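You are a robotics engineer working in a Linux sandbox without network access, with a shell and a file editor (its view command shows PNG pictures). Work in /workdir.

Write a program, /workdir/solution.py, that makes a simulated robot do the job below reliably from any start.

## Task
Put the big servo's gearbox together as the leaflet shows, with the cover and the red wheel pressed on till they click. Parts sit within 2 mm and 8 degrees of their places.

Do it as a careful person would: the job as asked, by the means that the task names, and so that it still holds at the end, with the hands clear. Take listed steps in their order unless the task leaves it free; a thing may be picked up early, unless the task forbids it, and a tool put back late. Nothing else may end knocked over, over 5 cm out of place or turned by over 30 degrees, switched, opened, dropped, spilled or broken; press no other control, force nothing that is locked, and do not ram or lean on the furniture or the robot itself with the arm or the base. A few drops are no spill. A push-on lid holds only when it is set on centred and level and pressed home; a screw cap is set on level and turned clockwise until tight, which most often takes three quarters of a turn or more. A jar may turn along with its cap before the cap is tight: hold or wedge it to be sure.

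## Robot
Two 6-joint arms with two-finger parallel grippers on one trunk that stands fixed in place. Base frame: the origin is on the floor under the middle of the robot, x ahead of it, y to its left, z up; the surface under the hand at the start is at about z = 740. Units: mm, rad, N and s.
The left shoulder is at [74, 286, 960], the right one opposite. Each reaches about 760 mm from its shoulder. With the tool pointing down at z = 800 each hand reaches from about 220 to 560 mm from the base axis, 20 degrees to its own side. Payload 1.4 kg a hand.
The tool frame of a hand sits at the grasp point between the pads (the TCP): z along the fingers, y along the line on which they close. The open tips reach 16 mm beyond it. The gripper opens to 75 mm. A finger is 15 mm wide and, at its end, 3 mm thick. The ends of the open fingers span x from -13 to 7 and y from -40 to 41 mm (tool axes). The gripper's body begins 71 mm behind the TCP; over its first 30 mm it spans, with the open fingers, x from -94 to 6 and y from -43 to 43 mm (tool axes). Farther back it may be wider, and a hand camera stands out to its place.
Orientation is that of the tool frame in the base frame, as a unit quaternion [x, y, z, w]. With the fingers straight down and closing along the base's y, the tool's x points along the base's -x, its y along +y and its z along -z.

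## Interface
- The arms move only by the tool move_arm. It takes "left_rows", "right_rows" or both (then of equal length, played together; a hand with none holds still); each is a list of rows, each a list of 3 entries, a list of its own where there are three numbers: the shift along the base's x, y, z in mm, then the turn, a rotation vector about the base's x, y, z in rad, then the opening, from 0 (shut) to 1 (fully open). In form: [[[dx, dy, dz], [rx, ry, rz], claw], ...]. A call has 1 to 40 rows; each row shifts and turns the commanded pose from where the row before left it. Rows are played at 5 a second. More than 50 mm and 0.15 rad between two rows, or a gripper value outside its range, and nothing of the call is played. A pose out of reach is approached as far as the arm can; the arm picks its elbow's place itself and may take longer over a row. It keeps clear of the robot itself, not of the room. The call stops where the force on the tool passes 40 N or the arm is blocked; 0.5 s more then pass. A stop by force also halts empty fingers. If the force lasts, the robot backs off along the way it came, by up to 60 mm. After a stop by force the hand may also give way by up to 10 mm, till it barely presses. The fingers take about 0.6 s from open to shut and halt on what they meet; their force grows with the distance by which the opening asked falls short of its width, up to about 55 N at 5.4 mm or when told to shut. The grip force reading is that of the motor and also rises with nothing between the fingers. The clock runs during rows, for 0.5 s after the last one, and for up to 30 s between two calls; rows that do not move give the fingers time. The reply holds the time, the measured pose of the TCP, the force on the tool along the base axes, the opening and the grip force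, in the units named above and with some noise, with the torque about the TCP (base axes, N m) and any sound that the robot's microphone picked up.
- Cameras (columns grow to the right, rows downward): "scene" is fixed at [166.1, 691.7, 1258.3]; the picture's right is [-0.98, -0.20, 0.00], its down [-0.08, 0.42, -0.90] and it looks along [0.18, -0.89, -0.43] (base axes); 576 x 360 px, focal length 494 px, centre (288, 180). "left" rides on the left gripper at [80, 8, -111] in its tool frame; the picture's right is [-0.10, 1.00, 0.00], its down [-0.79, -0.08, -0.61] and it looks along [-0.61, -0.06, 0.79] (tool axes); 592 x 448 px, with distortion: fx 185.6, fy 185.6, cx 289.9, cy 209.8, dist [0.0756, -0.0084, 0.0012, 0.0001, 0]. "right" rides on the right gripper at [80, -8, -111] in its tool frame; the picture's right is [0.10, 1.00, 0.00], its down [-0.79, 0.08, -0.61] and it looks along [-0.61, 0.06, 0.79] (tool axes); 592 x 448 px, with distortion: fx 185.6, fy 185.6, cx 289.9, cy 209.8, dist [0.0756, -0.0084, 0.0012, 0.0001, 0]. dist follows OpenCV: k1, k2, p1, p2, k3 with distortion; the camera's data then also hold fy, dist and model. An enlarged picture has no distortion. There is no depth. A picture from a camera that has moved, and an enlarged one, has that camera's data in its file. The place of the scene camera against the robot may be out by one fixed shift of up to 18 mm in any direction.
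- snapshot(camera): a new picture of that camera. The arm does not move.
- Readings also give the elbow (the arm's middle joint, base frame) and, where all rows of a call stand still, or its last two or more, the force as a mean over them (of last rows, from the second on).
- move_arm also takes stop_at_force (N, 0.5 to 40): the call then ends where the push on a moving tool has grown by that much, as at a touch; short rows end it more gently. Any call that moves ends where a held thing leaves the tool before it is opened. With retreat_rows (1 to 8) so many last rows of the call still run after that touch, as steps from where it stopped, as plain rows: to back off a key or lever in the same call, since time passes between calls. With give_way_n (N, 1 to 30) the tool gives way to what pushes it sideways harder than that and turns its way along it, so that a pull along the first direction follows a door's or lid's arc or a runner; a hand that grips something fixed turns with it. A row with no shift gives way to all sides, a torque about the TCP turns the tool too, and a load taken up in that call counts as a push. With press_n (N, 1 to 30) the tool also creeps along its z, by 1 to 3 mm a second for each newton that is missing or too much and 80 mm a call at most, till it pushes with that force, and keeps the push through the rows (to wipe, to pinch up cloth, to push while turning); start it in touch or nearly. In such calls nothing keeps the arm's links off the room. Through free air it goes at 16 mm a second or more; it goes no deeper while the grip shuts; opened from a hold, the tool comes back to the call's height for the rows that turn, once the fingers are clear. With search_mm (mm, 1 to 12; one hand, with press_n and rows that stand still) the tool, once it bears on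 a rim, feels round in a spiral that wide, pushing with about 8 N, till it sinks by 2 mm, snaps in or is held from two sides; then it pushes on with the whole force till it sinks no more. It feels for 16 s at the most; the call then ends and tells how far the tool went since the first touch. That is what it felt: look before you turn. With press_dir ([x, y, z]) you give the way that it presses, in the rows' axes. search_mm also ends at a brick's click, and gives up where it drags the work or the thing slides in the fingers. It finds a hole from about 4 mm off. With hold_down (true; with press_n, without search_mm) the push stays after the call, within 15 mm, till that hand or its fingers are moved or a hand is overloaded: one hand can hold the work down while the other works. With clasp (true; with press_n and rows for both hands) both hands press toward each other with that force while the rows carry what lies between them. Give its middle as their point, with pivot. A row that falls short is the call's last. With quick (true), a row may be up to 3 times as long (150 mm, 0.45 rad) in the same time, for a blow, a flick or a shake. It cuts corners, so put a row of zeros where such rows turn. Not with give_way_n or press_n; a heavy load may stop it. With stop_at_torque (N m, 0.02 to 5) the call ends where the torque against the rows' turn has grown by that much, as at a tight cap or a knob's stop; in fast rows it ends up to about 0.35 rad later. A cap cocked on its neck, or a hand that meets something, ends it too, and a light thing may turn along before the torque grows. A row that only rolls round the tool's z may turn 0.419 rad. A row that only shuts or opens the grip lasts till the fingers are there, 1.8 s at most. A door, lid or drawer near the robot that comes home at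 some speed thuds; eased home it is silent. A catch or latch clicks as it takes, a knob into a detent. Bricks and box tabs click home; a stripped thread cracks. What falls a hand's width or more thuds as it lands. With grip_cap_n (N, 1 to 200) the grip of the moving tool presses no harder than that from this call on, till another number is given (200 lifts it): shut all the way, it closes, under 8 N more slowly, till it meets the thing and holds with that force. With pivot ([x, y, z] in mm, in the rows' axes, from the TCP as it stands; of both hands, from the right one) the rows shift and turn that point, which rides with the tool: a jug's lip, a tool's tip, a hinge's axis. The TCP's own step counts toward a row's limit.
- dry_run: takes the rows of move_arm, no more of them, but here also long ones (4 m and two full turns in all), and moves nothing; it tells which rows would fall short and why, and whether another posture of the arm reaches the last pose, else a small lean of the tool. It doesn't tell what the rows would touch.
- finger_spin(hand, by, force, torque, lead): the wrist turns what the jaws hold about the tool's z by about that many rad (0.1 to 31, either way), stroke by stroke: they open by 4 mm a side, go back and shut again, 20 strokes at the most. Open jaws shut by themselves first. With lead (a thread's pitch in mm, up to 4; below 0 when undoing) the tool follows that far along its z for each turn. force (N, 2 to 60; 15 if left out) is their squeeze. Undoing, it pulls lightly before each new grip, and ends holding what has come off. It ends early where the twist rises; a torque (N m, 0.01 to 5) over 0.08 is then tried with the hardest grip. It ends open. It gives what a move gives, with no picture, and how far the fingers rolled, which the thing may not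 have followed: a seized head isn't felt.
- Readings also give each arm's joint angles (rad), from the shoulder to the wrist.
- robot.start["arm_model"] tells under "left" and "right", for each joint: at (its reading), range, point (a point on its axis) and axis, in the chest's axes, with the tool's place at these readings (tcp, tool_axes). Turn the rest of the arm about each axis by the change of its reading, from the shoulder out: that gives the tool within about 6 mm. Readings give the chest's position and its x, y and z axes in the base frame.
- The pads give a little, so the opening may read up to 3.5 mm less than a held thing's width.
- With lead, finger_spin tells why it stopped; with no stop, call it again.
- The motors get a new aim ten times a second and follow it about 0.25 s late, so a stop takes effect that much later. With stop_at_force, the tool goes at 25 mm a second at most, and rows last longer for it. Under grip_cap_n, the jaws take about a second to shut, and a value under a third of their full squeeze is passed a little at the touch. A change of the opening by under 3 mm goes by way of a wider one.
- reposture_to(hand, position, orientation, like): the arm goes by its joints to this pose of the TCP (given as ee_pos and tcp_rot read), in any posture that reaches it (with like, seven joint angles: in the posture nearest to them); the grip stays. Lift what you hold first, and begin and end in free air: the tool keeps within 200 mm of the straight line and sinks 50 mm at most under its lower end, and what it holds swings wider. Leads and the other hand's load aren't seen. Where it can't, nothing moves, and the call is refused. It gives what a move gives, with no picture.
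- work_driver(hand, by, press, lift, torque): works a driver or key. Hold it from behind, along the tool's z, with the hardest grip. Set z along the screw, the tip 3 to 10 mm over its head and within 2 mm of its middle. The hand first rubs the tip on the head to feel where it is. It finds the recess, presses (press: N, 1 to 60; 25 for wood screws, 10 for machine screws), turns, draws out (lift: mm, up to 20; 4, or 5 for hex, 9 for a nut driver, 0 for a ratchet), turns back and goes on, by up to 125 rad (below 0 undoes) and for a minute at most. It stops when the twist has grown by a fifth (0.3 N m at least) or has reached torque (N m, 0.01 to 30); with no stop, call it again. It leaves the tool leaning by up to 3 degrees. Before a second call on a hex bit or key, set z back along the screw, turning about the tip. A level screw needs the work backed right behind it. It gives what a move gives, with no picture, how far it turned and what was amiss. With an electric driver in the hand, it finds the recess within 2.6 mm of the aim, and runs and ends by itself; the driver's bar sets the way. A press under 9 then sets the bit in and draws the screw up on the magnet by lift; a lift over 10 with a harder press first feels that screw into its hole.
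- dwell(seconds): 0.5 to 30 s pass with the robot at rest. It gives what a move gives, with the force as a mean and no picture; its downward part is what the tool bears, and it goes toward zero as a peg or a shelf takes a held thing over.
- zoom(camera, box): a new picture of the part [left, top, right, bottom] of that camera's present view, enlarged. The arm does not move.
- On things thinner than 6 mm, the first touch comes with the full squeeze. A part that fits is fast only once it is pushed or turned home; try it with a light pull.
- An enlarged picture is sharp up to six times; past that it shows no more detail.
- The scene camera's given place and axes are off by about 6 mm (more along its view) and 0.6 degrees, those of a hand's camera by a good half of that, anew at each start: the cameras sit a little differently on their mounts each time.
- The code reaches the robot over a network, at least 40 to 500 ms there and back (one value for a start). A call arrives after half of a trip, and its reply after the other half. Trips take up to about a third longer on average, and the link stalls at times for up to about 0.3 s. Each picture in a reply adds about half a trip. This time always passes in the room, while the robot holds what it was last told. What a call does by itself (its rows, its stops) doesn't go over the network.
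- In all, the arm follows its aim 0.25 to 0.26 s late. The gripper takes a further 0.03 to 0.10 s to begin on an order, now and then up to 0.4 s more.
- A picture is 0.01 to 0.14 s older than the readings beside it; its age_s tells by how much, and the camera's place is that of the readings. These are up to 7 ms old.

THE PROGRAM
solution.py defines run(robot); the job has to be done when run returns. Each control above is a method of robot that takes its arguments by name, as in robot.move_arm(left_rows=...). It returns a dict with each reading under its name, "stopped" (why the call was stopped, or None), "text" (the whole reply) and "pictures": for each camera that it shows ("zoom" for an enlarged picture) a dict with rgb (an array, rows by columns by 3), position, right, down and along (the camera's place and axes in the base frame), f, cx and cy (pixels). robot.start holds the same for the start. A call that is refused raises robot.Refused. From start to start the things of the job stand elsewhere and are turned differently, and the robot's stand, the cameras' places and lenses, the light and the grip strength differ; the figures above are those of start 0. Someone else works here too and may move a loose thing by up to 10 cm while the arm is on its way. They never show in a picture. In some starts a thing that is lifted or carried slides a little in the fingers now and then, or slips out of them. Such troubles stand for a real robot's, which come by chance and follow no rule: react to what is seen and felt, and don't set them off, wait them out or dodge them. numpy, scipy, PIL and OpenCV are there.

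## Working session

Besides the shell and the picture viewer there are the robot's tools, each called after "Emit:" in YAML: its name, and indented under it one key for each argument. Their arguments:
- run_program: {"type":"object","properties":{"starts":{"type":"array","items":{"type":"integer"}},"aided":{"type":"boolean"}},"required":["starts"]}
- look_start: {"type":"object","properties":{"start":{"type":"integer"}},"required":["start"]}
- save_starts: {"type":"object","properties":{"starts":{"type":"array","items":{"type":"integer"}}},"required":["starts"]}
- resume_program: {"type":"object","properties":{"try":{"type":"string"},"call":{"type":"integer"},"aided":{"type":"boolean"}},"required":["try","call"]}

Start 0 reads:
time: 0.0
left_ee_pos: [269.2, 49.0, 1010.7]
left_tcp_rot: [0.006, 1.0, 0.001, 0.006]
left_wrist_force: [-1.6, 0.7, 0.0]
left_ft_torque: [-0.03, -0.01, -0.03]
left_grip_width: 75.0
left_grasp_force: 0.2
left_joint angles: [0.787, 0.333, 0.0, 1.311, 1.491, 1.581, 0.773]
left_elbow: [137.4, 227.0, 1209.6]
right_ee_pos: [336.2, -204.3, 979.4]
right_tcp_rot: [-0.005, 1.0, 0.006, -0.001]
right_wrist_force: [0.1, 0.0, -1.0]
right_ft_torque: [-0.01, -0.01, -0.05]
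right_grip_width: 74.8
right_grasp_force: 0.1
right_joint angles: [0.286, 0.237, 0.0, 1.562, 1.34, 1.559, 0.276]
right_elbow: [138.5, -278.0, 1220.4]
chest position: [-0.1, 0.2, 959.9]
chest axes: [[1.0, 0.0, 0.0], [0.0, 1.0, 0.0], [0.0, 0.0, 1.0]]
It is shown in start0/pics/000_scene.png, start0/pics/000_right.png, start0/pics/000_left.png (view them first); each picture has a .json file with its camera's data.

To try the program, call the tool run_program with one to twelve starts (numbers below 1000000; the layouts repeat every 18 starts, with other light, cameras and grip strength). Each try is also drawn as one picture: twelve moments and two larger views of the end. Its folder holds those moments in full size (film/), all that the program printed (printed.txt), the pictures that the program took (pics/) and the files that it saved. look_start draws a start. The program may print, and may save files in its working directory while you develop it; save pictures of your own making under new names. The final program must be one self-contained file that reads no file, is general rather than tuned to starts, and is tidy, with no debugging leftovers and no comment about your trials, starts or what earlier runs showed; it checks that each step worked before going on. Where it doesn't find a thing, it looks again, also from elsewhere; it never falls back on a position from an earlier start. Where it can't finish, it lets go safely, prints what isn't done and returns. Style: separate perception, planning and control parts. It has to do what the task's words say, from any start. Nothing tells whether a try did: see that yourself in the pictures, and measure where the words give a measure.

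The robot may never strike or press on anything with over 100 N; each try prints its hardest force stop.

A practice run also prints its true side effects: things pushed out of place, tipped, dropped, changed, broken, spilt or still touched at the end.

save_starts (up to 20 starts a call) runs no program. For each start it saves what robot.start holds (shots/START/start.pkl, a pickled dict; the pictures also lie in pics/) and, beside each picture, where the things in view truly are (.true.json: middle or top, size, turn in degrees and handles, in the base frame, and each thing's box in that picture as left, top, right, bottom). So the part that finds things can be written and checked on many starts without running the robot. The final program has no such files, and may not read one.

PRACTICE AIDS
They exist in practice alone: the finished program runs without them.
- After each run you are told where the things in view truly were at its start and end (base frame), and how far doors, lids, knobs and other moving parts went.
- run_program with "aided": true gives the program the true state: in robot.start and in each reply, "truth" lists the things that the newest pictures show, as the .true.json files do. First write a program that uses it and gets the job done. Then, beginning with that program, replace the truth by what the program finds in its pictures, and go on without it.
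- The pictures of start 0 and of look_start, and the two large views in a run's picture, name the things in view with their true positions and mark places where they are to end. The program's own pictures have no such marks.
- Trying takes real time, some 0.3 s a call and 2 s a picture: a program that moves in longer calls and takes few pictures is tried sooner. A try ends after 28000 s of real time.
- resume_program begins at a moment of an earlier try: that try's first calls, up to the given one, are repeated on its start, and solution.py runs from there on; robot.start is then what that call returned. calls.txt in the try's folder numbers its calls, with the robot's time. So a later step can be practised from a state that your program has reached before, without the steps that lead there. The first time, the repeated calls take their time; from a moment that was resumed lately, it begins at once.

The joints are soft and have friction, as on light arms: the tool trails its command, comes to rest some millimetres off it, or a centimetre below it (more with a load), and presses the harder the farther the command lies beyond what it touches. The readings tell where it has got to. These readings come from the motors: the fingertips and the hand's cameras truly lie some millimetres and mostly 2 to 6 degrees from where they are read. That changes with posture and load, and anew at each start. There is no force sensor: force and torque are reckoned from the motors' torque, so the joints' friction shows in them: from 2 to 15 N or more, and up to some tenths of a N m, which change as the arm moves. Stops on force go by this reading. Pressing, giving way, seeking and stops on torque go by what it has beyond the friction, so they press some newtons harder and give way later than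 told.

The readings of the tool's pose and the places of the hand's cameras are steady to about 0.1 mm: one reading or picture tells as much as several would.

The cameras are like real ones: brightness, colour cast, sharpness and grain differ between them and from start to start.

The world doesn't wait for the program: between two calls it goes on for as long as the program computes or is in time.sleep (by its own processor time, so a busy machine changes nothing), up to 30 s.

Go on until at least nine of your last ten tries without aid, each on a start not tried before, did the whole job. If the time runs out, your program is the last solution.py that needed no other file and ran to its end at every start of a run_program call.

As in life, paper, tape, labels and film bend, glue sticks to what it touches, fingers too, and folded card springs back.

```bash
cd /workdir; ls -laR . | head -50; cat start0/pics/*.json; nproc; free -g; python3 -c "import sys, numpy, scipy, cv2; print(sys.version, numpy.__version__, scipy.__version__, cv2.__version__)"
```

```text
.:
total 16
drwxr-xr-x  4 agent agent 4096 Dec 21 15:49 .
drwxr-xr-x 22 root  root  4096 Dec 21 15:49 ..
drwxr-xr-x  2 agent agent 4096 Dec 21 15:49 pics
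drwxr-xr-x  3 agent agent 4096 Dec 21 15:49 start0

./pics:
total 8
drwxr-xr-x 2 agent agent 4096 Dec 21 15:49 .
drwxr-xr-x 4 agent agent 4096 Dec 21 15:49 ..

./start0:
total 12
drwxr-xr-x 3 agent agent 4096 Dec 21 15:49 .
drwxr-xr-x 4 agent agent 4096 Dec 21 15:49 ..
drwxr-xr-x 2 agent agent 4096 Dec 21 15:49 pics

./start0/pics:
total 912
drwxr-xr-x 2 agent agent   4096 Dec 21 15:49 .
drwxr-xr-x 3 agent agent   4096 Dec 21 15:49 ..
-rw-r--r-- 1 agent agent    274 Jan  1  1970 000_left.json
-rw-r--r-- 1 agent agent 299962 Jan  1  1970 000_left.png
-rw-r--r-- 1 agent agent    275 Jan  1  1970 000_right.json
-rw-r--r-- 1 agent agent 318293 Jan  1  1970 000_right.png
-rw-r--r-- 1 agent agent    197 Jan  1  1970 000_scene.json
-rw-r--r-- 1 agent agent 288555 Jan  1  1970 000_scene.png
{"position": [186.1, 58.2, 1119.7], "right": [0.1107, 0.9939, 0.0029], "down": [0.7787, -0.0886, 0.6212], "along": [0.6176, -0.0664, -0.7837], "f": 185.6, "cx": 289.9, "cy": 209.8, "fy": 185.6, "dist": [0.0756, -0.0084, 0.0012, 0.0001, 0], "model": "radial", "age_s": 0.043}{"position": [256.5, -214.9, 1090.0], "right": [-0.1069, 0.9942, 0.0131], "down": [0.7879, 0.0767, 0.6109], "along": [0.6064, 0.0756, -0.7916], "f": 185.6, "cx": 289.9, "cy": 209.8, "fy": 185.6, "dist": [0.0756, -0.0084, 0.0012, 0.0001, 0], "model": "radial", "age_s": 0.048}{"position": [166.1, 691.7, 1258.3], "right": [-0.9801, -0.1985, 0.0], "down": [-0.0846, 0.4176, -0.9047], "along": [0.1796, -0.8867, -0.4261], "f": 494.5, "cx": 288.0, "cy": 180.0, "age_s": 0.026}2
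               total        used        free      shared  buff/cache   available
Mem:               3           0           3           0           0           3
Swap:              0           0           0
3.13.15 (main, Aug  5 2026, 12:25:43) [GCC 15.3.0] 2.3.5 1.16.1 4.12.0
```

View /workdir/start0/pics/000_scene.png

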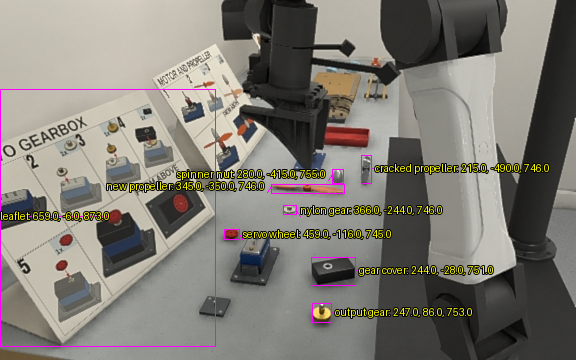

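View /workdir/start0/pics/000_right.png

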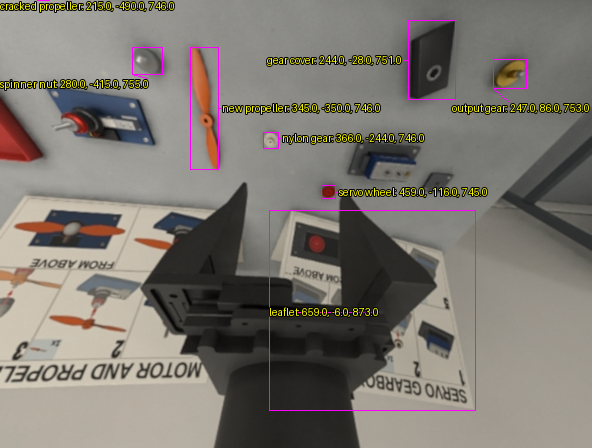

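View /workdir/start0/pics/000_left.png

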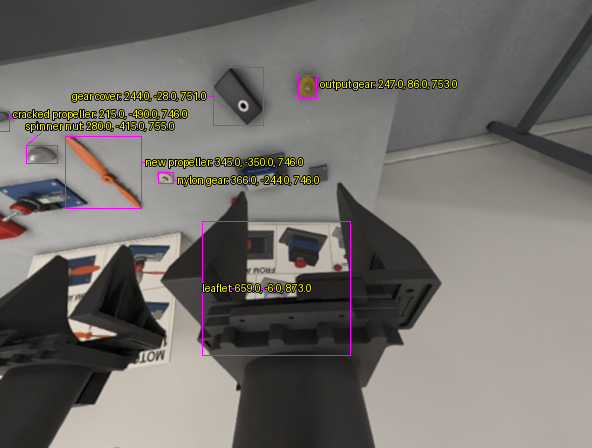

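Emit:
save_starts:
  starts: [0,1,2,3,4,5,6,7,8,9,10,11,12,13,14,15,16,17]

```text
shots/0: start.pkl, pics/000_scene.true.json, pics/000_right.true.json, pics/000_left.true.json
shots/1: start.pkl, pics/000_scene.true.json, pics/000_right.true.json, pics/000_left.true.json
shots/2: start.pkl, pics/000_scene.true.json, pics/000_right.true.json, pics/000_left.true.json
shots/3: start.pkl, pics/000_scene.true.json, pics/000_right.true.json, pics/000_left.true.json
shots/4: start.pkl, pics/000_scene.true.json, pics/000_right.true.json, pics/000_left.true.json
shots/5: start.pkl, pics/000_scene.true.json, pics/000_right.true.json, pics/000_left.true.json
shots/6: start.pkl, pics/000_scene.true.json, pics/000_right.true.json, pics/000_left.true.json
shots/7: start.pkl, pics/000_scene.true.json, pics/000_right.true.json, pics/000_left.true.json
shots/8: start.pkl, pics/000_scene.true.json, pics/000_right.true.json, pics/000_left.true.json
shots/9: start.pkl, pics/000_scene.true.json, pics/000_right.true.json, pics/000_left.true.json
shots/10: start.pkl, pics/000_scene.true.json, pics/000_right.true.json, pics/000_left.true.json
shots/11: start.pkl, pics/000_scene.true.json, pics/000_right.true.json, pics/000_left.true.json
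shots/12: start.pkl, pics/000_scene.true.json, pics/000_right.true.json, pics/000_left.true.json
shots/13: start.pkl, pics/000_scene.true.json, pics/000_right.true.json, pics/000_left.true.json
shots/14: start.pkl, pics/000_scene.true.json, pics/000_right.true.json, pics/000_left.true.json
shots/15: start.pkl, pics/000_scene.true.json, pics/000_right.true.json, pics/000_left.true.json
shots/16: start.pkl, pics/000_scene.true.json, pics/000_right.true.json, pics/000_left.true.json
shots/17: start.pkl, pics/000_scene.true.json, pics/000_right.true.json, pics/000_left.true.json
```

```bash
cd /workdir; cat > solution.py <<'E'
import numpy as np, pickle
from PIL import Image
def run(robot):
    print(robot.start.keys())
    print(robot.start['text'])
    print(robot.start['arm_model'])
    print([a for a in dir(robot)])
    for b in ([0,80,230,360],[0,90,110,230],[80,90,200,210],[30,220,130,330],[90,180,210,300],[190,215,310,325],[290,240,390,330]):
        r=robot.zoom(camera='scene',box=b)
        print({k:(v if k!='rgb' else v.shape) for k,v in r['pictures']['zoom'].items()})
    print(r['text'])
E
```

```text
(no output)
```

Emit:
run_program:
  starts: [0]
  aided: true

```text
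start 0: the program ran to its end; ended at 4 s after 7 calls; force stops 0; side effects: none; picture: runs/002_start0/film.png
truly, at the start (base frame, mm): nylon gear middle [366.0, -244.0, 746.0], turned -35.0 degrees; output gear middle [247.0, 86.0, 753.0], turned -68.0 degrees; gear cover middle [244.0, -28.0, 751.0], turned 28.0 degrees; servo wheel middle [459.0, -116.0, 745.0], turned -132.0 degrees; new propeller middle [345.0, -350.0, 746.0], turned 0.0 degrees; spinner nut middle [280.0, -415.0, 755.0], turned -90.0 degrees; cracked propeller middle [215.0, -490.0, 746.0], turned -90.0 degrees; leaflet middle [659.0, -6.0, 873.0], turned -103.0 degrees
truly, at the end (base frame, mm): nylon gear middle [366.0, -244.0, 746.0], turned -35.0 degrees; output gear middle [247.0, 86.0, 753.0], turned -68.0 degrees; gear cover middle [244.0, -28.0, 751.0], turned 28.0 degrees; servo wheel middle [459.0, -116.0, 745.0], turned -132.0 degrees; new propeller middle [345.0, -350.0, 746.0], turned 0.0 degrees; spinner nut middle [280.0, -415.0, 755.0], turned -90.0 degrees; cracked propeller middle [215.0, -490.0, 746.0], turned -90.0 degrees; leaflet middle [659.0, -6.0, 873.0], turned -103.0 degrees
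-0.9999]], 'slides': [False, False, False, False, False, False, False], 'tcp': [336.3, -204.2, 19.3], 'tool_axes': [[-0.9999, -0.0106, 0.0025], [-0.0105, 0.9999, 0.0127], [-0.0026, 0.0127, -0.9999]]}}
['Refused', '__class__', '__delattr__', '__dict__', '__dir__', '__doc__', '__eq__', '__firstlineno__', '__format__', '__ge__', '__getattr__', '__getattribute__', '__getstate__', '__gt__', '__hash__', '__init__', '__init_subclass__', '__le__', '__lt__', '__module__', '__ne__', '__new__', '__reduce__', '__reduce_ex__', '__repr__', '__setattr__', '__sizeof__', '__static_attributes__', '__str__', '__subclasshook__', '__weakref__', '_answer', '_n', 'start']
{'position': array([ 166.1,  691.7, 1258.3]), 'right': array([-0.9801, -0.1985,  0.    ]), 'down': array([-0.0846,  0.4176, -0.9047]), 'along': array([ 0.1796, -0.8867, -0.4261]), 'f': 635.8, 'cx': 370.3, 'cy': 128.6, 'age_s': 0.02, 'rgb': (360, 576, 3)}
{'position': array([ 166.1,  691.7, 1258.3]), 'right': array([-0.9801, -0.1985,  0.    ]), 'down': array([-0.0846,  0.4176, -0.9047]), 'along': array([ 0.1796, -0.8867, -0.4261]), 'f': 1271.7, 'cx': 740.6, 'cy': 231.4, 'age_s': 0.047, 'rgb': (360, 576, 3)}
{'position': array([ 166.1,  691.7, 1258.3]), 'right': array([-0.9801, -0.1985,  0.    ]), 'down': array([-0.0846,  0.4176, -0.9047]), 'along': array([ 0.1796, -0.8867, -0.4261]), 'f': 1483.6, 'cx': 732.0, 'cy': 270.0, 'age_s': 0.019, 'rgb': (360, 576, 3)}
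{'position': array([ 166.1,  691.7, 1258.3]), 'right': array([-0.9801, -0.1985,  0.    ]), 'down': array([-0.0846,  0.4176, -0.9047]), 'along': array([ 0.1796, -0.8867, -0.4261]), 'f': 1618.5, 'cx': 942.5, 'cy': -130.9, 'age_s': 0.03, 'rgb': (360, 576, 3)}
{'position': array([ 166.1,  691.7, 1258.3]), 'right': array([-0.9801, -0.1985,  0.    ]), 'down': array([-0.0846,  0.4176, -0.9047]), 'along': array([ 0.1796, -0.8867, -0.4261]), 'f': 1483.6, 'cx': 702.0, 'cy': 0.0, 'age_s': 0.041, 'rgb': (360, 576, 3)}
{'position': array([ 166.1,  691.7, 1258.3]), 'right': array([-0.9801, -0.1985,  0.    ]), 'down': array([-0.0846,  0.4176, -0.9047]), 'along': array([ 0.1796, -0.8867, -0.4261]), 'f': 1618.5, 'cx': 412.4, 'cy': -114.5, 'age_s': 0.049, 'rgb': (360, 576, 3)}
{'position': array([ 166.1,  691.7, 1258.3]), 'right': array([-0.9801, -0.1985,  0.    ]), 'down': array([-0.0846,  0.4176, -0.9047]), 'along': array([ 0.1796, -0.8867, -0.4261]), 'f': 1978.2, 'cx': 80.0, 'cy': -240.0, 'age_s': 0.034, 'rgb': (360, 576, 3)}
4.00 times; it has an f, cx and cy of its own
```

```bash
cd /workdir; ls -R runs | head -50; cat runs/002_start0/printed.txt | cut -c1-3000; cat shots/0/pics/000_scene.true.json
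```

```text
runs:
002_start0

runs/002_start0:
calls.txt
film
film.png
pics
printed.txt
solution.py

runs/002_start0/film:
00_0s.png
01_0s.png
02_0s.png
03_0s.png
04_0s.png
05_0s.png
06_4s.png
07_4s.png
08_4s.png
09_4s.png
10_4s.png
11_4s.png

runs/002_start0/pics:
000_left.json
000_left.png
000_right.json
000_right.png
000_scene.json
000_scene.png
001_zoom.json
001_zoom.png
002_zoom.json
002_zoom.png
003_zoom.json
003_zoom.png
004_zoom.json
004_zoom.png
005_zoom.json
005_zoom.png
006_zoom.json
006_zoom.png
007_zoom.json
007_zoom.png
dict_keys(['stopped', 'text', 'time', 'left_ee_pos', 'left_tcp_rot', 'left_wrist_force', 'left_ft_torque', 'left_grip_width', 'left_grasp_force', 'left_joint angles', 'left_elbow', 'right_ee_pos', 'right_tcp_rot', 'right_wrist_force', 'right_ft_torque', 'right_grip_width', 'right_grasp_force', 'right_joint angles', 'right_elbow', 'chest position', 'chest axes', 'truth', 'pictures', 'arm_model'])
time: 0.0
left_ee_pos: [269.2, 49.0, 1010.7]
left_tcp_rot: [0.006, 1.0, 0.001, 0.006]
left_wrist_force: [-1.6, 0.7, 0.0]
left_ft_torque: [-0.03, -0.01, -0.03]
left_grip_width: 75.0
left_grasp_force: 0.2
left_joint angles: [0.787, 0.333, 0.0, 1.311, 1.491, 1.581, 0.773]
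left_elbow: [137.4, 227.0, 1209.6]
right_ee_pos: [336.2, -204.3, 979.4]
right_tcp_rot: [-0.005, 1.0, 0.006, -0.001]
right_wrist_force: [0.1, 0.0, -1.0]
right_ft_torque: [-0.01, -0.01, -0.05]
right_grip_width: 74.8
right_grasp_force: 0.1
right_joint angles: [0.286, 0.237, 0.0, 1.562, 1.34, 1.559, 0.276]
right_elbow: [138.5, -278.0, 1220.4]
chest position: [-0.1, 0.2, 959.9]
chest axes: [[1.0, 0.0, 0.0], [0.0, 1.0, 0.0], [0.0, 0.0, 1.0]]
{'left': {'at': [0.78627, 0.33301, 0.0, 1.31092, 1.49016, 1.58057, 0.77388], 'range': [[-2.58309, 3.01942], [-1.53589, 2.05949], [0.0, 0.0], [0.03491, 3.05433], [-1.53589, 1.53589], [0.03491, 3.10669], [-2.05949, 2.05949]], 'point': [[60.0, 300.0, -40.9], [74.1, 285.8, 0.0], [74.1, 285.8, 0.0], [135.1, 224.8, 249.5], [310.8, 48.7, 291.4], [339.1, 20.4, 217.7], [311.6, 48.4, 182.1]], 'axis': [[0.0, 0.0, -1.0], [0.7078, 0.7064, 0.0], [0.0, 0.0, 0.0], [0.7078, 0.7064, 0.0], [0.7078, 0.7064, 0.0], [0.7064, -0.7077, 0.0075], [-0.0122, -0.0016, 0.9999]], 'slides': [False, False, False, False, False, False, False], 'tcp': [269.2, 49.1, 50.6], 'tool_axes': [[-0.9999, 0.0123, -0.0122], [0.0123, 0.9999, 0.0017], [0.0122, 0.0016, -0.9999]]}, 'right': {'at': [0.28554, 0.23684, 0.0, 1.56277, 1.34094, 1.55788, 0.27489], 'range': [[-2.58309, 3.01942], [-1.53589, 2.05949], [0.0, 0.0], [0.03491, 3.05433], [-1.53589, 1.53589], [0.03491, 3.10669], [-2.05949, 2.05949]], 'point': [[60.0, -300.0, -40.9], [79.2, -294.3, 0.0], [79.2, -294.3, 0.0], [138.6, -276.9, 256.6], [380.6, -205.9, 259.5], [418.6, -194.7, 185.5], [380.6, -205.4, 150.2]], 'axis': [[0.0, 0.0, 1.0], [-0.2817, 0.9595, 0.0], [0.0, 0.0, 0.0], [-0.2817, 0.9595, 0.0], [-0.2817, 0.9595, 0.0], [-0.9595, -0.2817, -0.0011], [-0.0026, 0.0127, -0.9999]], 'slides': [False, False, False, False, False, False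, False], 'tcp': [336.3, -204.2, 19.3], 'tool_axes': [[-0.9999, -0.0106, 0.0025], [-0.0105, 0.9999, 0.0127], [-0.0026, 0.0127, -0.9999]]}}
['Refused', '__class__', '__delattr__', '__dict__', '__dir__', '__doc__', '__eq__', '__firstlineno__', '__format__', '__ge__', '__getattr__', '__getattribute__', '__getstate__', '__gt__', '__hash__', '__init__', '__init_subclass__', '__le__', '__lt__', '__module__', '__ne__', '__new__', '__reduce__', '__reduce_ex__', '__repr__', '__setattr__', '__sizeof__', '__static_attributes__', '__str__', '__subclasshook__', '__weakref__', '_answer', '_n', 'start']
{'position': array([ 166.1,  691.7, 1258.3]), 'right': array([-0.9801, -0.1985,  0.    ]), 'down': array([-0.0846,  0.4176, -0.9047]), 'along': array([ 0.1796, -0.8867, -0.4261]), 'f': 635.8, 'cx': 370.3, 'cy': 128.6, 'age_s': 0.02, 'rgb': (360, 576, 3)}
{'position': array([ 166.1,  691.7, 1258.3]), 'right': array([-0.9801, -0.1985,  0.    ]), 'down': array([-0.0846,  0.4176, -0.9047]), 'along': array([ 0.1796, -0.8867, -0.4261]), 'f': 1271.7, 'cx': 740.6, 'cy': 231.4, 'age_s': 0.047, 'rgb': (360, 576, 3)}
{'position': array([ 166.1,  691.7, 1258.3]), 'right': array([-0.9801, -0.1985,  0.    ]), 'down': array([-0.0846,  0.4176, -0.9047]), 'along': array([ 0.1796, -0.8867, -0.4261]), 'f': 1483.6, 'cx': 732.0, 'cy': 270.0, 'age_s': 0.019, 'rgb': (360, 576, 3)}
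{'position': array([ 166.1,  691.7, 1258.3]), 'right': array([-0.9801, -0.1985,  0.    ]), 'down': array([-0.0846,  0.4176, -0.9047]), 'along': array([ 0.1796, -0.8867, -0.4261]), 'f': 1618.5, 'cx': 942.5, 'cy': -130.9, 'age_s': 0.03, 'rgb': (360, 576, 3)}
{'position': array([ 166.1,  691.7, 1258.3]), 'right': array([-0.9801, -0.1985,  0.    ]), 'down': array([-0.0846,  0.4176, -0.9047]), 'along': array([ 0.1796, -0.8867, -0.4261]), 'f': 1483.6, 'cx': 702.0, 'cy': 0.0, 'age_s': 0.041, 'rgb': (360, 576, 3)}
{'position': array([ 166.1,  691.7, 1258.3]), 'right': array([-0.9801, -0.1985,  0.    ]), 'down': array([-0.0846,  0.4176, -0.9047]), 'along': array([ 0.1796, -0.8867, -0.4261]), 'f': 1618.5, 'cx': 412.4, 'cy': -114.5, 'age_s': 0.049, 'rgb': (360, 576, 3)}
{'position': array([ 166.1,  691.7, 1258.3]), 'right': array([-0.9801, -0.1985,  0.    ]), 'down': array([-0.0846,  0.4176, -0.9047]), 'along': array([ 0.1796, -0.8867, -0.4261]), 'f': 1978.2, 'cx': 80.0, 'cy': -240.0, 'age_s': 0.034, 'rgb': (360, 576, 3)}
4.00 times; it has an f, cx and cy of its own
{"time_s": 0.0, "things": [{"name": "nylon gear", "centre": [366.0, -244.0, 746.0], "size": [25.0, 25.0, 12.0], "yaw": -35.0, "tilt": 0, "foot_top_z": [740.0, 752.0], "box": [283, 205, 296, 214]}, {"name": "output gear", "centre": [247.0, 86.0, 753.0], "size": [27.0, 27.0, 27.0], "yaw": -68.0, "tilt": 0, "foot_top_z": [740.0, 767.0], "box": [312, 303, 331, 322]}, {"name": "gear cover", "centre": [244.0, -28.0, 751.0], "size": [70.0, 38.0, 22.0], "yaw": 28.0, "tilt": 0, "foot_top_z": [740.0, 762.0], "box": [311, 257, 355, 285]}, {"name": "servo wheel", "centre": [459.0, -116.0, 745.0], "size": [30.0, 30.0, 11.0], "yaw": -132.0, "tilt": 0, "foot_top_z": [740.0, 751.0], "box": [224, 229, 239, 239]}, {"name": "new propeller",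 "centre": [345.0, -350.0, 746.0], "size": [176.0, 21.0, 12.0], "yaw": 0.0, "tilt": 0, "foot_top_z": [740.0, 752.0], "box": [271, 184, 344, 193]}, {"name": "spinner nut", "centre": [280.0, -415.0, 755.0], "size": [26.0, 26.0, 31.0], "yaw": -90.0, "tilt": 0, "foot_top_z": [740.0, 771.0], "box": [332, 169, 343, 183]}, {"name": "cracked propeller", "centre": [215.0, -490.0, 746.0], "size": [176.0, 21.0, 12.0], "yaw": -90.0, "tilt": 0, "foot_top_z": [740.0, 752.0], "box": [361, 155, 371, 183]}, {"name": "leaflet", "centre": [659.0, -6.0, 873.0], "size": [420.0, 193.0, 265.0], "yaw": -103.0, "tilt": 0, "foot_top_z": [740.0, 1005.0], "box": [0, 89, 215, 346]}]}
```

```bash
cd /workdir; mkdir -p tools view; cat > tools/mont.py <<'E'
import sys
from PIL import Image, ImageDraw
def mont(files,out,cols=2,scale=1.0,label=True):
    ims=[Image.open(f).convert('RGB') if isinstance(f,str) else Image.fromarray(f) for f in files]
    w=int(max(i.width for i in ims)*scale);h=int(max(i.height for i in ims)*scale)
    rows=(len(ims)+cols-1)//cols
    M=Image.new('RGB',(w*cols,h*rows))
    for k,i in enumerate(ims):
        j=i.resize((int(i.width*scale),int(i.height*scale)),Image.LANCZOS)
        if label and isinstance(files[k],str):
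            ImageDraw.Draw(j).text((2,2),'/'.join(files[k].split('/')[-3:]),fill=(0,255,0))
        M.paste(j,((k%cols)*w,(k//cols)*h))
    M.save(out)
if __name__=='__main__':
    mont(sys.argv[4:],sys.argv[1],int(sys.argv[2]),float(sys.argv[3]))
E
python3 tools/mont.py view/a.png 2 1.4 runs/002_start0/pics/00[2-7]_zoom.png; python3 tools/mont.py view/b.png 3 1 shots/{0,1,2,3,4,5,6,7,8}/pics/000_scene.png;  python3 tools/mont.py view/c.png 3 1 shots/{9,10,11,12,13,14,15,16,17}/pics/000_scene.png
```

```text
(no output)
```

View /workdir/view/a.png

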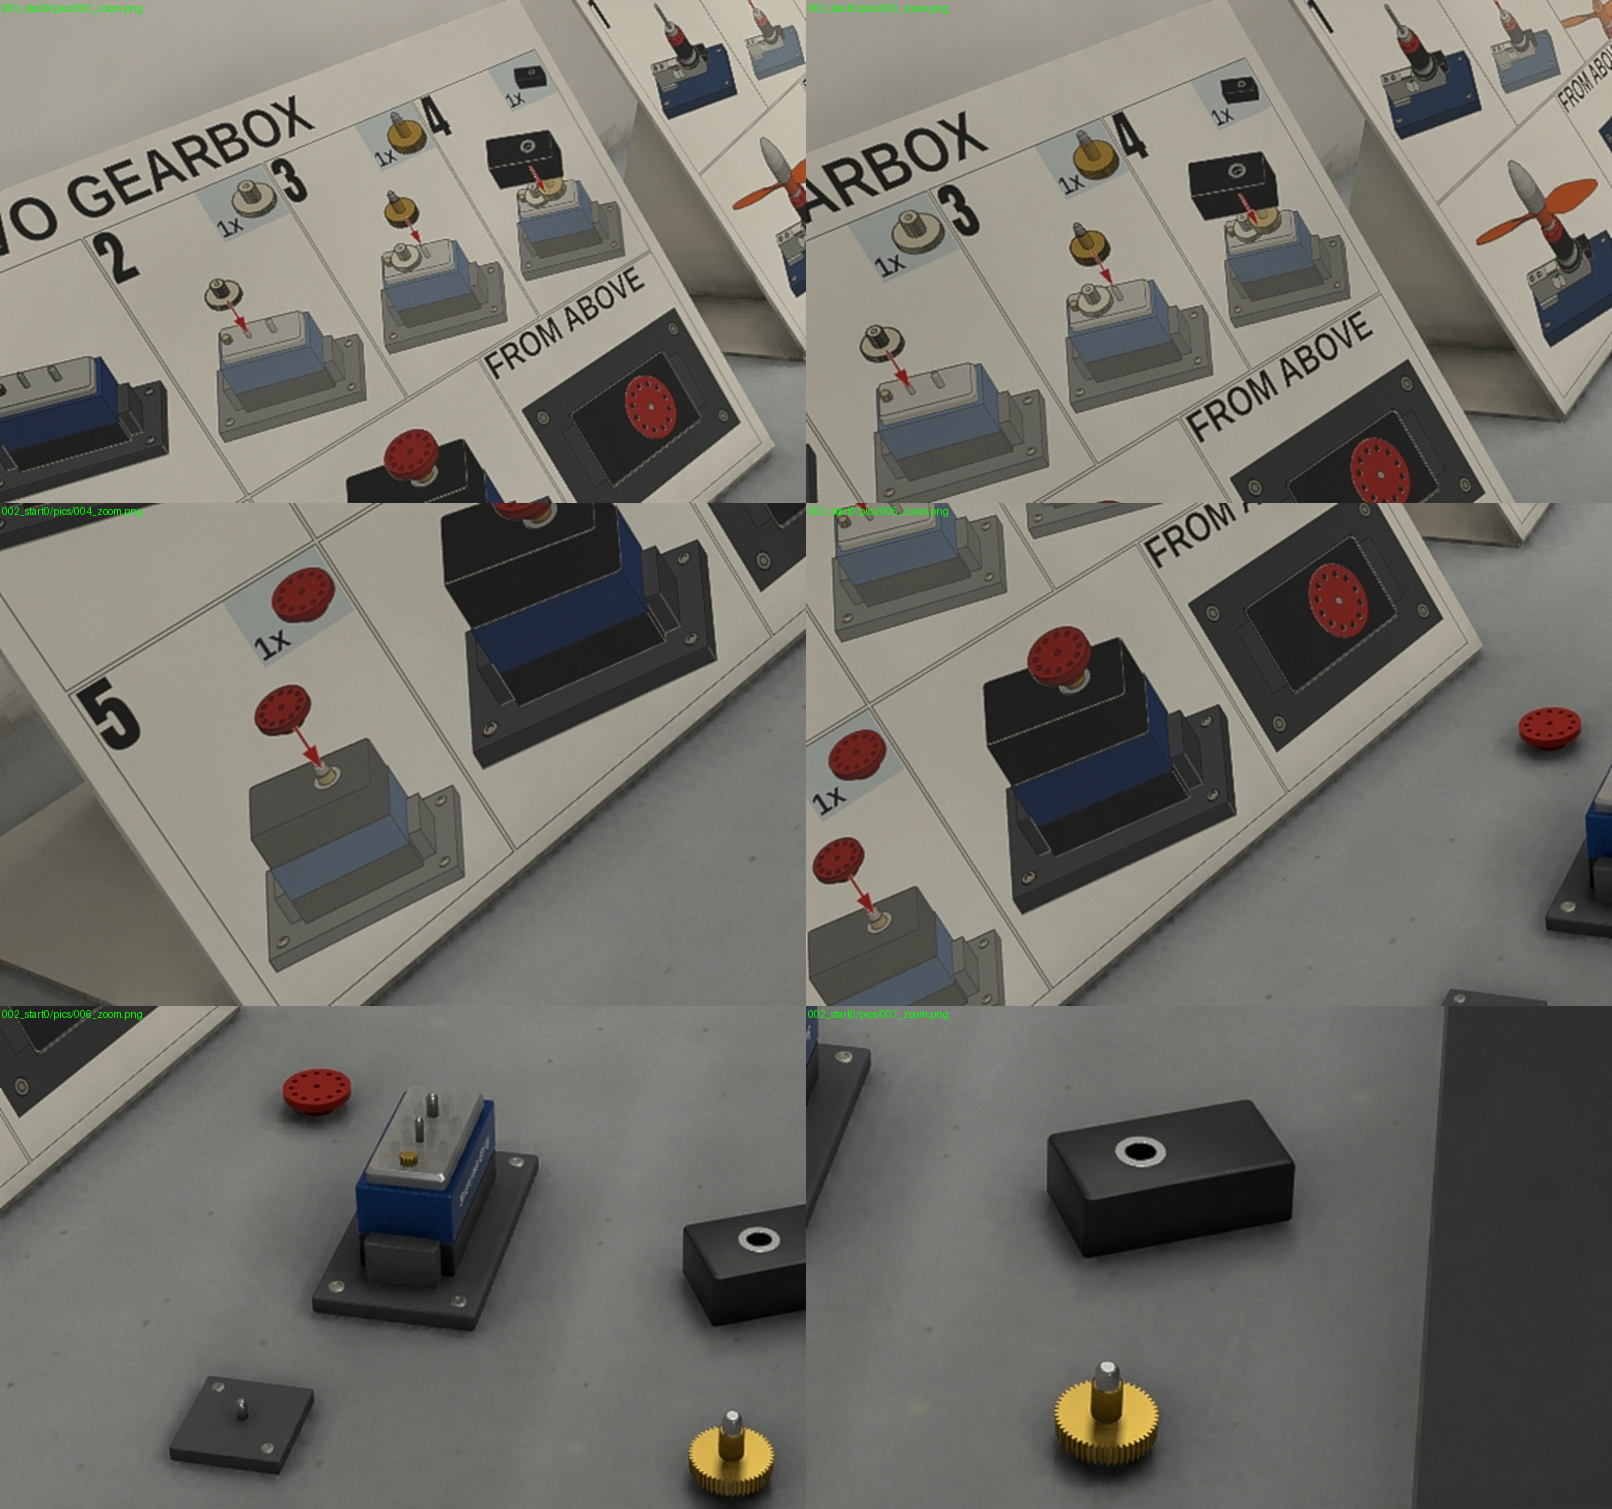

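View /workdir/view/b.png

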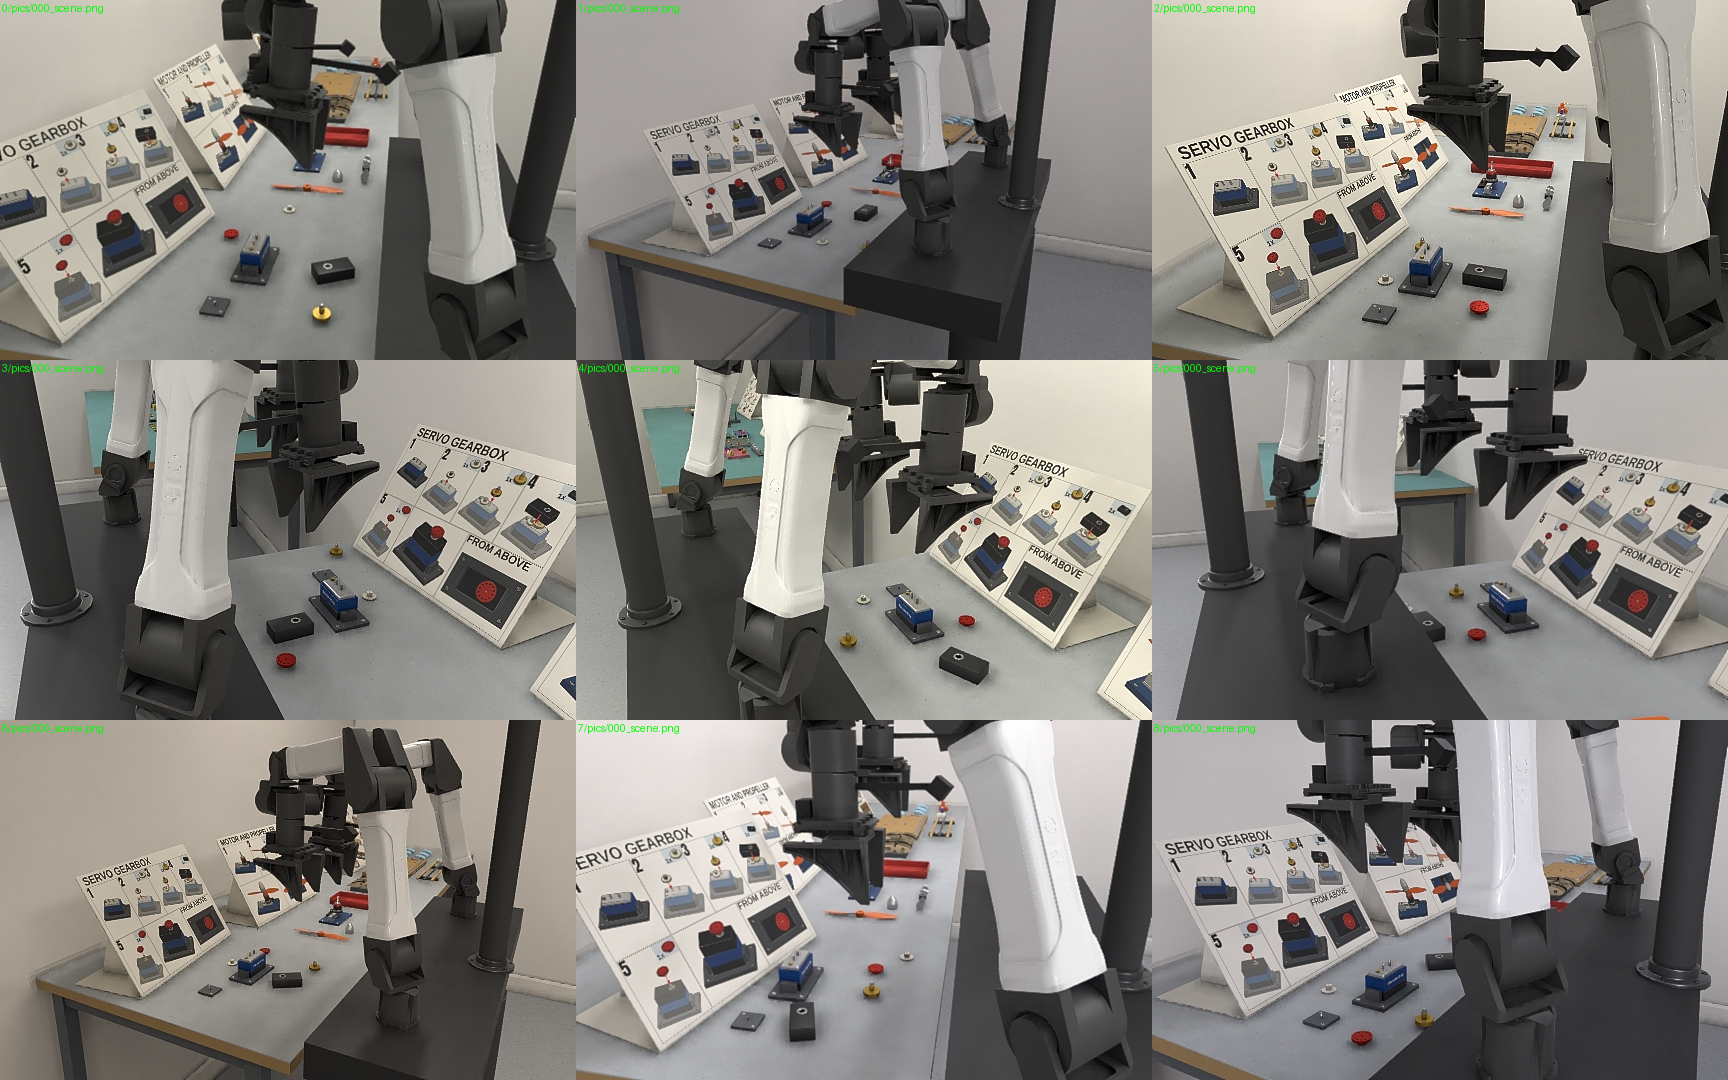

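```bash
cd /workdir; cat > tools/truths.py <<'E'
import pickle,json,glob,numpy as np
for s in range(18):
    d=pickle.load(open(f'shots/{s}/start.pkl','rb'))
    T={}
    for f in glob.glob(f'shots/{s}/pics/*.true.json'):
        for t in json.load(open(f))['things']: T[t['name']]=t
    print(s,'L',d['left_ee_pos'],'R',d['right_ee_pos'],'scene',d['pictures']['scene']['position'],d['pictures']['scene']['f'],d['pictures']['left']['f'],d['pictures']['left']['rgb'].shape)
    print('   ',*[f"{n}:{T[n]['centre']} {T[n]['yaw']} t{T[n]['tilt']};" for n in ['nylon gear','output gear','gear cover','servo wheel','leaflet'] if n in T], [n for n in T if n not in ['nylon gear','output gear','gear cover','servo wheel','leaflet','new propeller','spinner nut','cracked propeller']])
E
python3 tools/truths.py; python3 tools/mont.py view/b.png 3 1 shots/{1,2,3,4,5,6,7,8,9}/pics/000_right.png
```

```text
0 L [269.2, 49.0, 1010.7] R [336.2, -204.3, 979.4] scene [ 166.1  691.7 1258.3] 494.5 185.6 (448, 592, 3)
    nylon gear:[366.0, -244.0, 746.0] -35.0 t0; output gear:[247.0, 86.0, 753.0] -68.0 t0; gear cover:[244.0, -28.0, 751.0] 28.0 t0; servo wheel:[459.0, -116.0, 745.0] -132.0 t0; leaflet:[659.0, -6.0, 873.0] -103.0 t0; []
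1 L [297.8, 146.8, 979.6] R [266.2, -67.9, 1016.0] scene [-140.2 1071.  1217.3] 494.5 185.6 (448, 592, 3)
    nylon gear:[364.0, 137.0, 746.0] -130.0 t0; output gear:[253.0, 131.0, 753.0] -154.0 t0; gear cover:[343.0, -61.0, 751.0] 88.0 t0; servo wheel:[475.0, -87.0, 745.0] 116.0 t0; leaflet:[654.0, 98.0, 873.0] -87.0 t0; []
2 L [265.1, 70.5, 1005.4] R [302.8, -133.7, 979.9] scene [ 147.1  687.6 1167. ] 494.5 185.6 (448, 592, 3)
    nylon gear:[449.0, -1.0, 746.0] -82.0 t0; output gear:[427.0, -132.0, 753.0] 44.0 t0; gear cover:[286.0, -46.0, 751.0] -3.0 t0; servo wheel:[277.0, 43.0, 745.0] -145.0 t0; leaflet:[608.0, -29.0, 873.0] -97.0 t0; []
3 L [301.9, 140.9, 1019.3] R [264.6, -64.1, 979.6] scene [  28.8 -631.6 1202.8] 494.5 185.6 (448, 592, 3)
    nylon gear:[463.0, 45.0, 746.0] -131.0 t0; output gear:[487.0, 230.0, 753.0] 122.0 t0; gear cover:[284.0, -7.0, 751.0] 2.0 t0; servo wheel:[249.0, -81.0, 745.0] 23.0 t0; leaflet:[650.0, 46.0, 873.0] -85.0 t0; []
4 L [315.2, 102.3, 979.8] R [301.6, -137.2, 979.3] scene [ -18.4 -705.5 1233.5] 494.5 185.6 (448, 592, 3)
    nylon gear:[336.0, 87.0, 746.0] -97.0 t0; output gear:[251.0, -38.0, 753.0] 142.0 t0; gear cover:[392.0, -179.0, 751.0] 117.0 t0; servo wheel:[475.0, -68.0, 745.0] -54.0 t0; leaflet:[660.0, 8.0, 873.0] -91.0 t0; []
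5 L [257.0, 84.2, 1001.7] R [294.8, -153.2, 979.1] scene [  11.8 -729.6 1114. ] 494.5 185.6 (448, 592, 3)
    nylon gear:[227.0, 57.0, 746.0] 66.0 t0; output gear:[337.0, 84.0, 753.0] -85.0 t0; gear cover:[234.0, -36.0, 751.0] -83.0 t0; servo wheel:[305.0, -82.0, 745.0] 106.0 t0; leaflet:[610.0, -19.0, 873.0] -89.0 t0; []
6 L [299.8, 145.1, 1004.3] R [316.4, -105.3, 979.3] scene [-116.4 1006.4 1270.9] 494.5 185.6 (448, 592, 3)
    nylon gear:[561.0, 45.0, 746.0] 130.0 t0; output gear:[359.0, -26.0, 753.0] -62.0 t0; gear cover:[384.0, 76.0, 751.0] 34.0 t0; servo wheel:[523.0, -55.0, 745.0] 70.0 t0; []
7 L [271.8, 32.4, 981.6] R [284.5, -272.6, 1022.5] scene [ 145.2  630.1 1185.3] 494.5 185.6 (448, 592, 3)
    nylon gear:[260.0, -214.0, 746.0] 84.0 t0; output gear:[300.0, -70.0, 753.0] 146.0 t0; gear cover:[384.0, 38.0, 751.0] -71.0 t0; servo wheel:[308.0, -148.0, 745.0] 162.0 t0; leaflet:[602.0, -86.0, 873.0] -104.0 t0; []
8 L [290.2, 164.9, 1009.2] R [309.2, -120.2, 979.7] scene [ -56.2  666.6 1097.1] 494.5 185.6 (448, 592, 3)
    nylon gear:[483.0, 53.0, 746.0] -99.0 t0; output gear:[278.0, 78.0, 753.0] 64.0 t0; gear cover:[362.0, -149.0, 751.0] 40.0 t0; servo wheel:[329.0, 165.0, 745.0] 60.0 t0; leaflet:[641.0, -2.0, 873.0] -84.0 t0; []
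9 L [353.3, 276.2, 979.0] R [315.6, -102.5, 979.8] scene [   8.9  800.6 1049.4] 494.5 185.6 (448, 592, 3)
    nylon gear:[437.0, -53.0, 746.0] 140.0 t0; output gear:[398.0, 255.0, 753.0] 56.0 t0; gear cover:[276.0, -56.0, 751.0] 13.0 t0; servo wheel:[359.0, 139.0, 745.0] 8.0 t0; leaflet:[702.0, 42.0, 873.0] -101.0 t0; []
10 L [328.2, 223.5, 977.9] R [266.1, -44.3, 979.7] scene [ 129.1 -627.  1089.9] 494.5 185.6 (448, 592, 3)
    nylon gear:[410.0, 149.0, 746.0] -168.0 t0; output gear:[359.0, 121.0, 753.0] 119.0 t0; gear cover:[517.0, 9.0, 751.0] -118.0 t0; servo wheel:[367.0, -54.0, 745.0] -90.0 t0; []
11 L [272.5, -4.6, 982.0] R [324.0, -318.1, 979.0] scene [  72.2  585.2 1072.9] 494.5 185.6 (448, 592, 3)
    nylon gear:[301.0, 34.0, 746.0] 161.0 t0; output gear:[365.0, -131.0, 753.0] 135.0 t0; gear cover:[399.0, -275.0, 751.0] 89.0 t0; servo wheel:[324.0, -272.0, 745.0] 118.0 t0; leaflet:[673.0, -121.0, 873.0] -92.0 t0; []
12 L [262.6, 70.6, 979.7] R [251.4, -474.0, 1015.2] scene [  82.9  639.8 1209.9] 494.5 185.6 (448, 592, 3)
    nylon gear:[418.0, -94.0, 746.0] -107.0 t0; output gear:[497.0, -119.0, 753.0] 36.0 t0; gear cover:[517.0, 16.0, 751.0] -72.0 t0; servo wheel:[319.0, 40.0, 745.0] 172.0 t0; leaflet:[680.0, 37.0, 873.0] -89.0 t0; ['scrap tray', 'plywood rib']
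13 L [268.7, 50.5, 980.9] R [351.5, -272.0, 979.6] scene [ 121.  -801.3 1185.5] 494.5 185.6 (448, 592, 3)
    nylon gear:[312.0, -20.0, 746.0] -38.0 t0; output gear:[510.0, -96.0, 753.0] -163.0 t0; gear cover:[320.0, -167.0, 751.0] 76.0 t0; servo wheel:[432.0, -252.0, 745.0] 0.0 t0; leaflet:[665.0, -82.0, 873.0] -92.0 t0; []
14 L [269.9, -13.4, 982.0] R [288.6, -268.8, 978.3] scene [ 314.5  691.2 1132.5] 494.5 185.6 (448, 592, 3)
    nylon gear:[417.0, -235.0, 746.0] 67.0 t0; output gear:[392.0, -162.0, 753.0] 38.0 t0; gear cover:[253.0, -147.0, 751.0] -76.0 t0; servo wheel:[283.0, -59.0, 745.0] 134.0 t0; leaflet:[634.0, -520.0, 873.0] -90.0 t0; []
15 L [310.5, 118.3, 980.0] R [324.6, -223.0, 1010.5] scene [ 106.8 -774.6 1098.9] 494.5 185.6 (448, 592, 3)
    nylon gear:[485.0, -117.0, 746.0] 80.0 t0; output gear:[317.0, 15.0, 753.0] 39.0 t0; gear cover:[353.0, -211.0, 751.0] 102.0 t0; servo wheel:[346.0, 140.0, 745.0] 170.0 t0; leaflet:[661.0, -61.0, 873.0] -78.0 t0; []
16 L [319.1, 236.4, 1001.8] R [260.4, -77.6, 978.6] scene [  38.1  748.7 1218.1] 494.5 185.6 (448, 592, 3)
    nylon gear:[366.0, 12.0, 746.0] -93.0 t0; output gear:[310.0, 209.0, 753.0] 90.0 t0; gear cover:[277.0, -41.0, 751.0] 111.0 t0; servo wheel:[432.0, 42.0, 745.0] -154.0 t0; leaflet:[640.0, 107.0, 873.0] -88.0 t0; []
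17 L [312.0, 120.4, 979.6] R [306.3, -125.1, 979.2] scene [ 219.4  700.4 1239.7] 494.5 185.6 (448, 592, 3)
    nylon gear:[452.0, -144.0, 746.0] -71.0 t0; output gear:[412.0, 13.0, 753.0] 61.0 t0; gear cover:[424.0, 156.0, 751.0] 20.0 t0; servo wheel:[347.0, 79.0, 745.0] 65.0 t0; leaflet:[721.0, 11.0, 873.0] -92.0 t0; []
```

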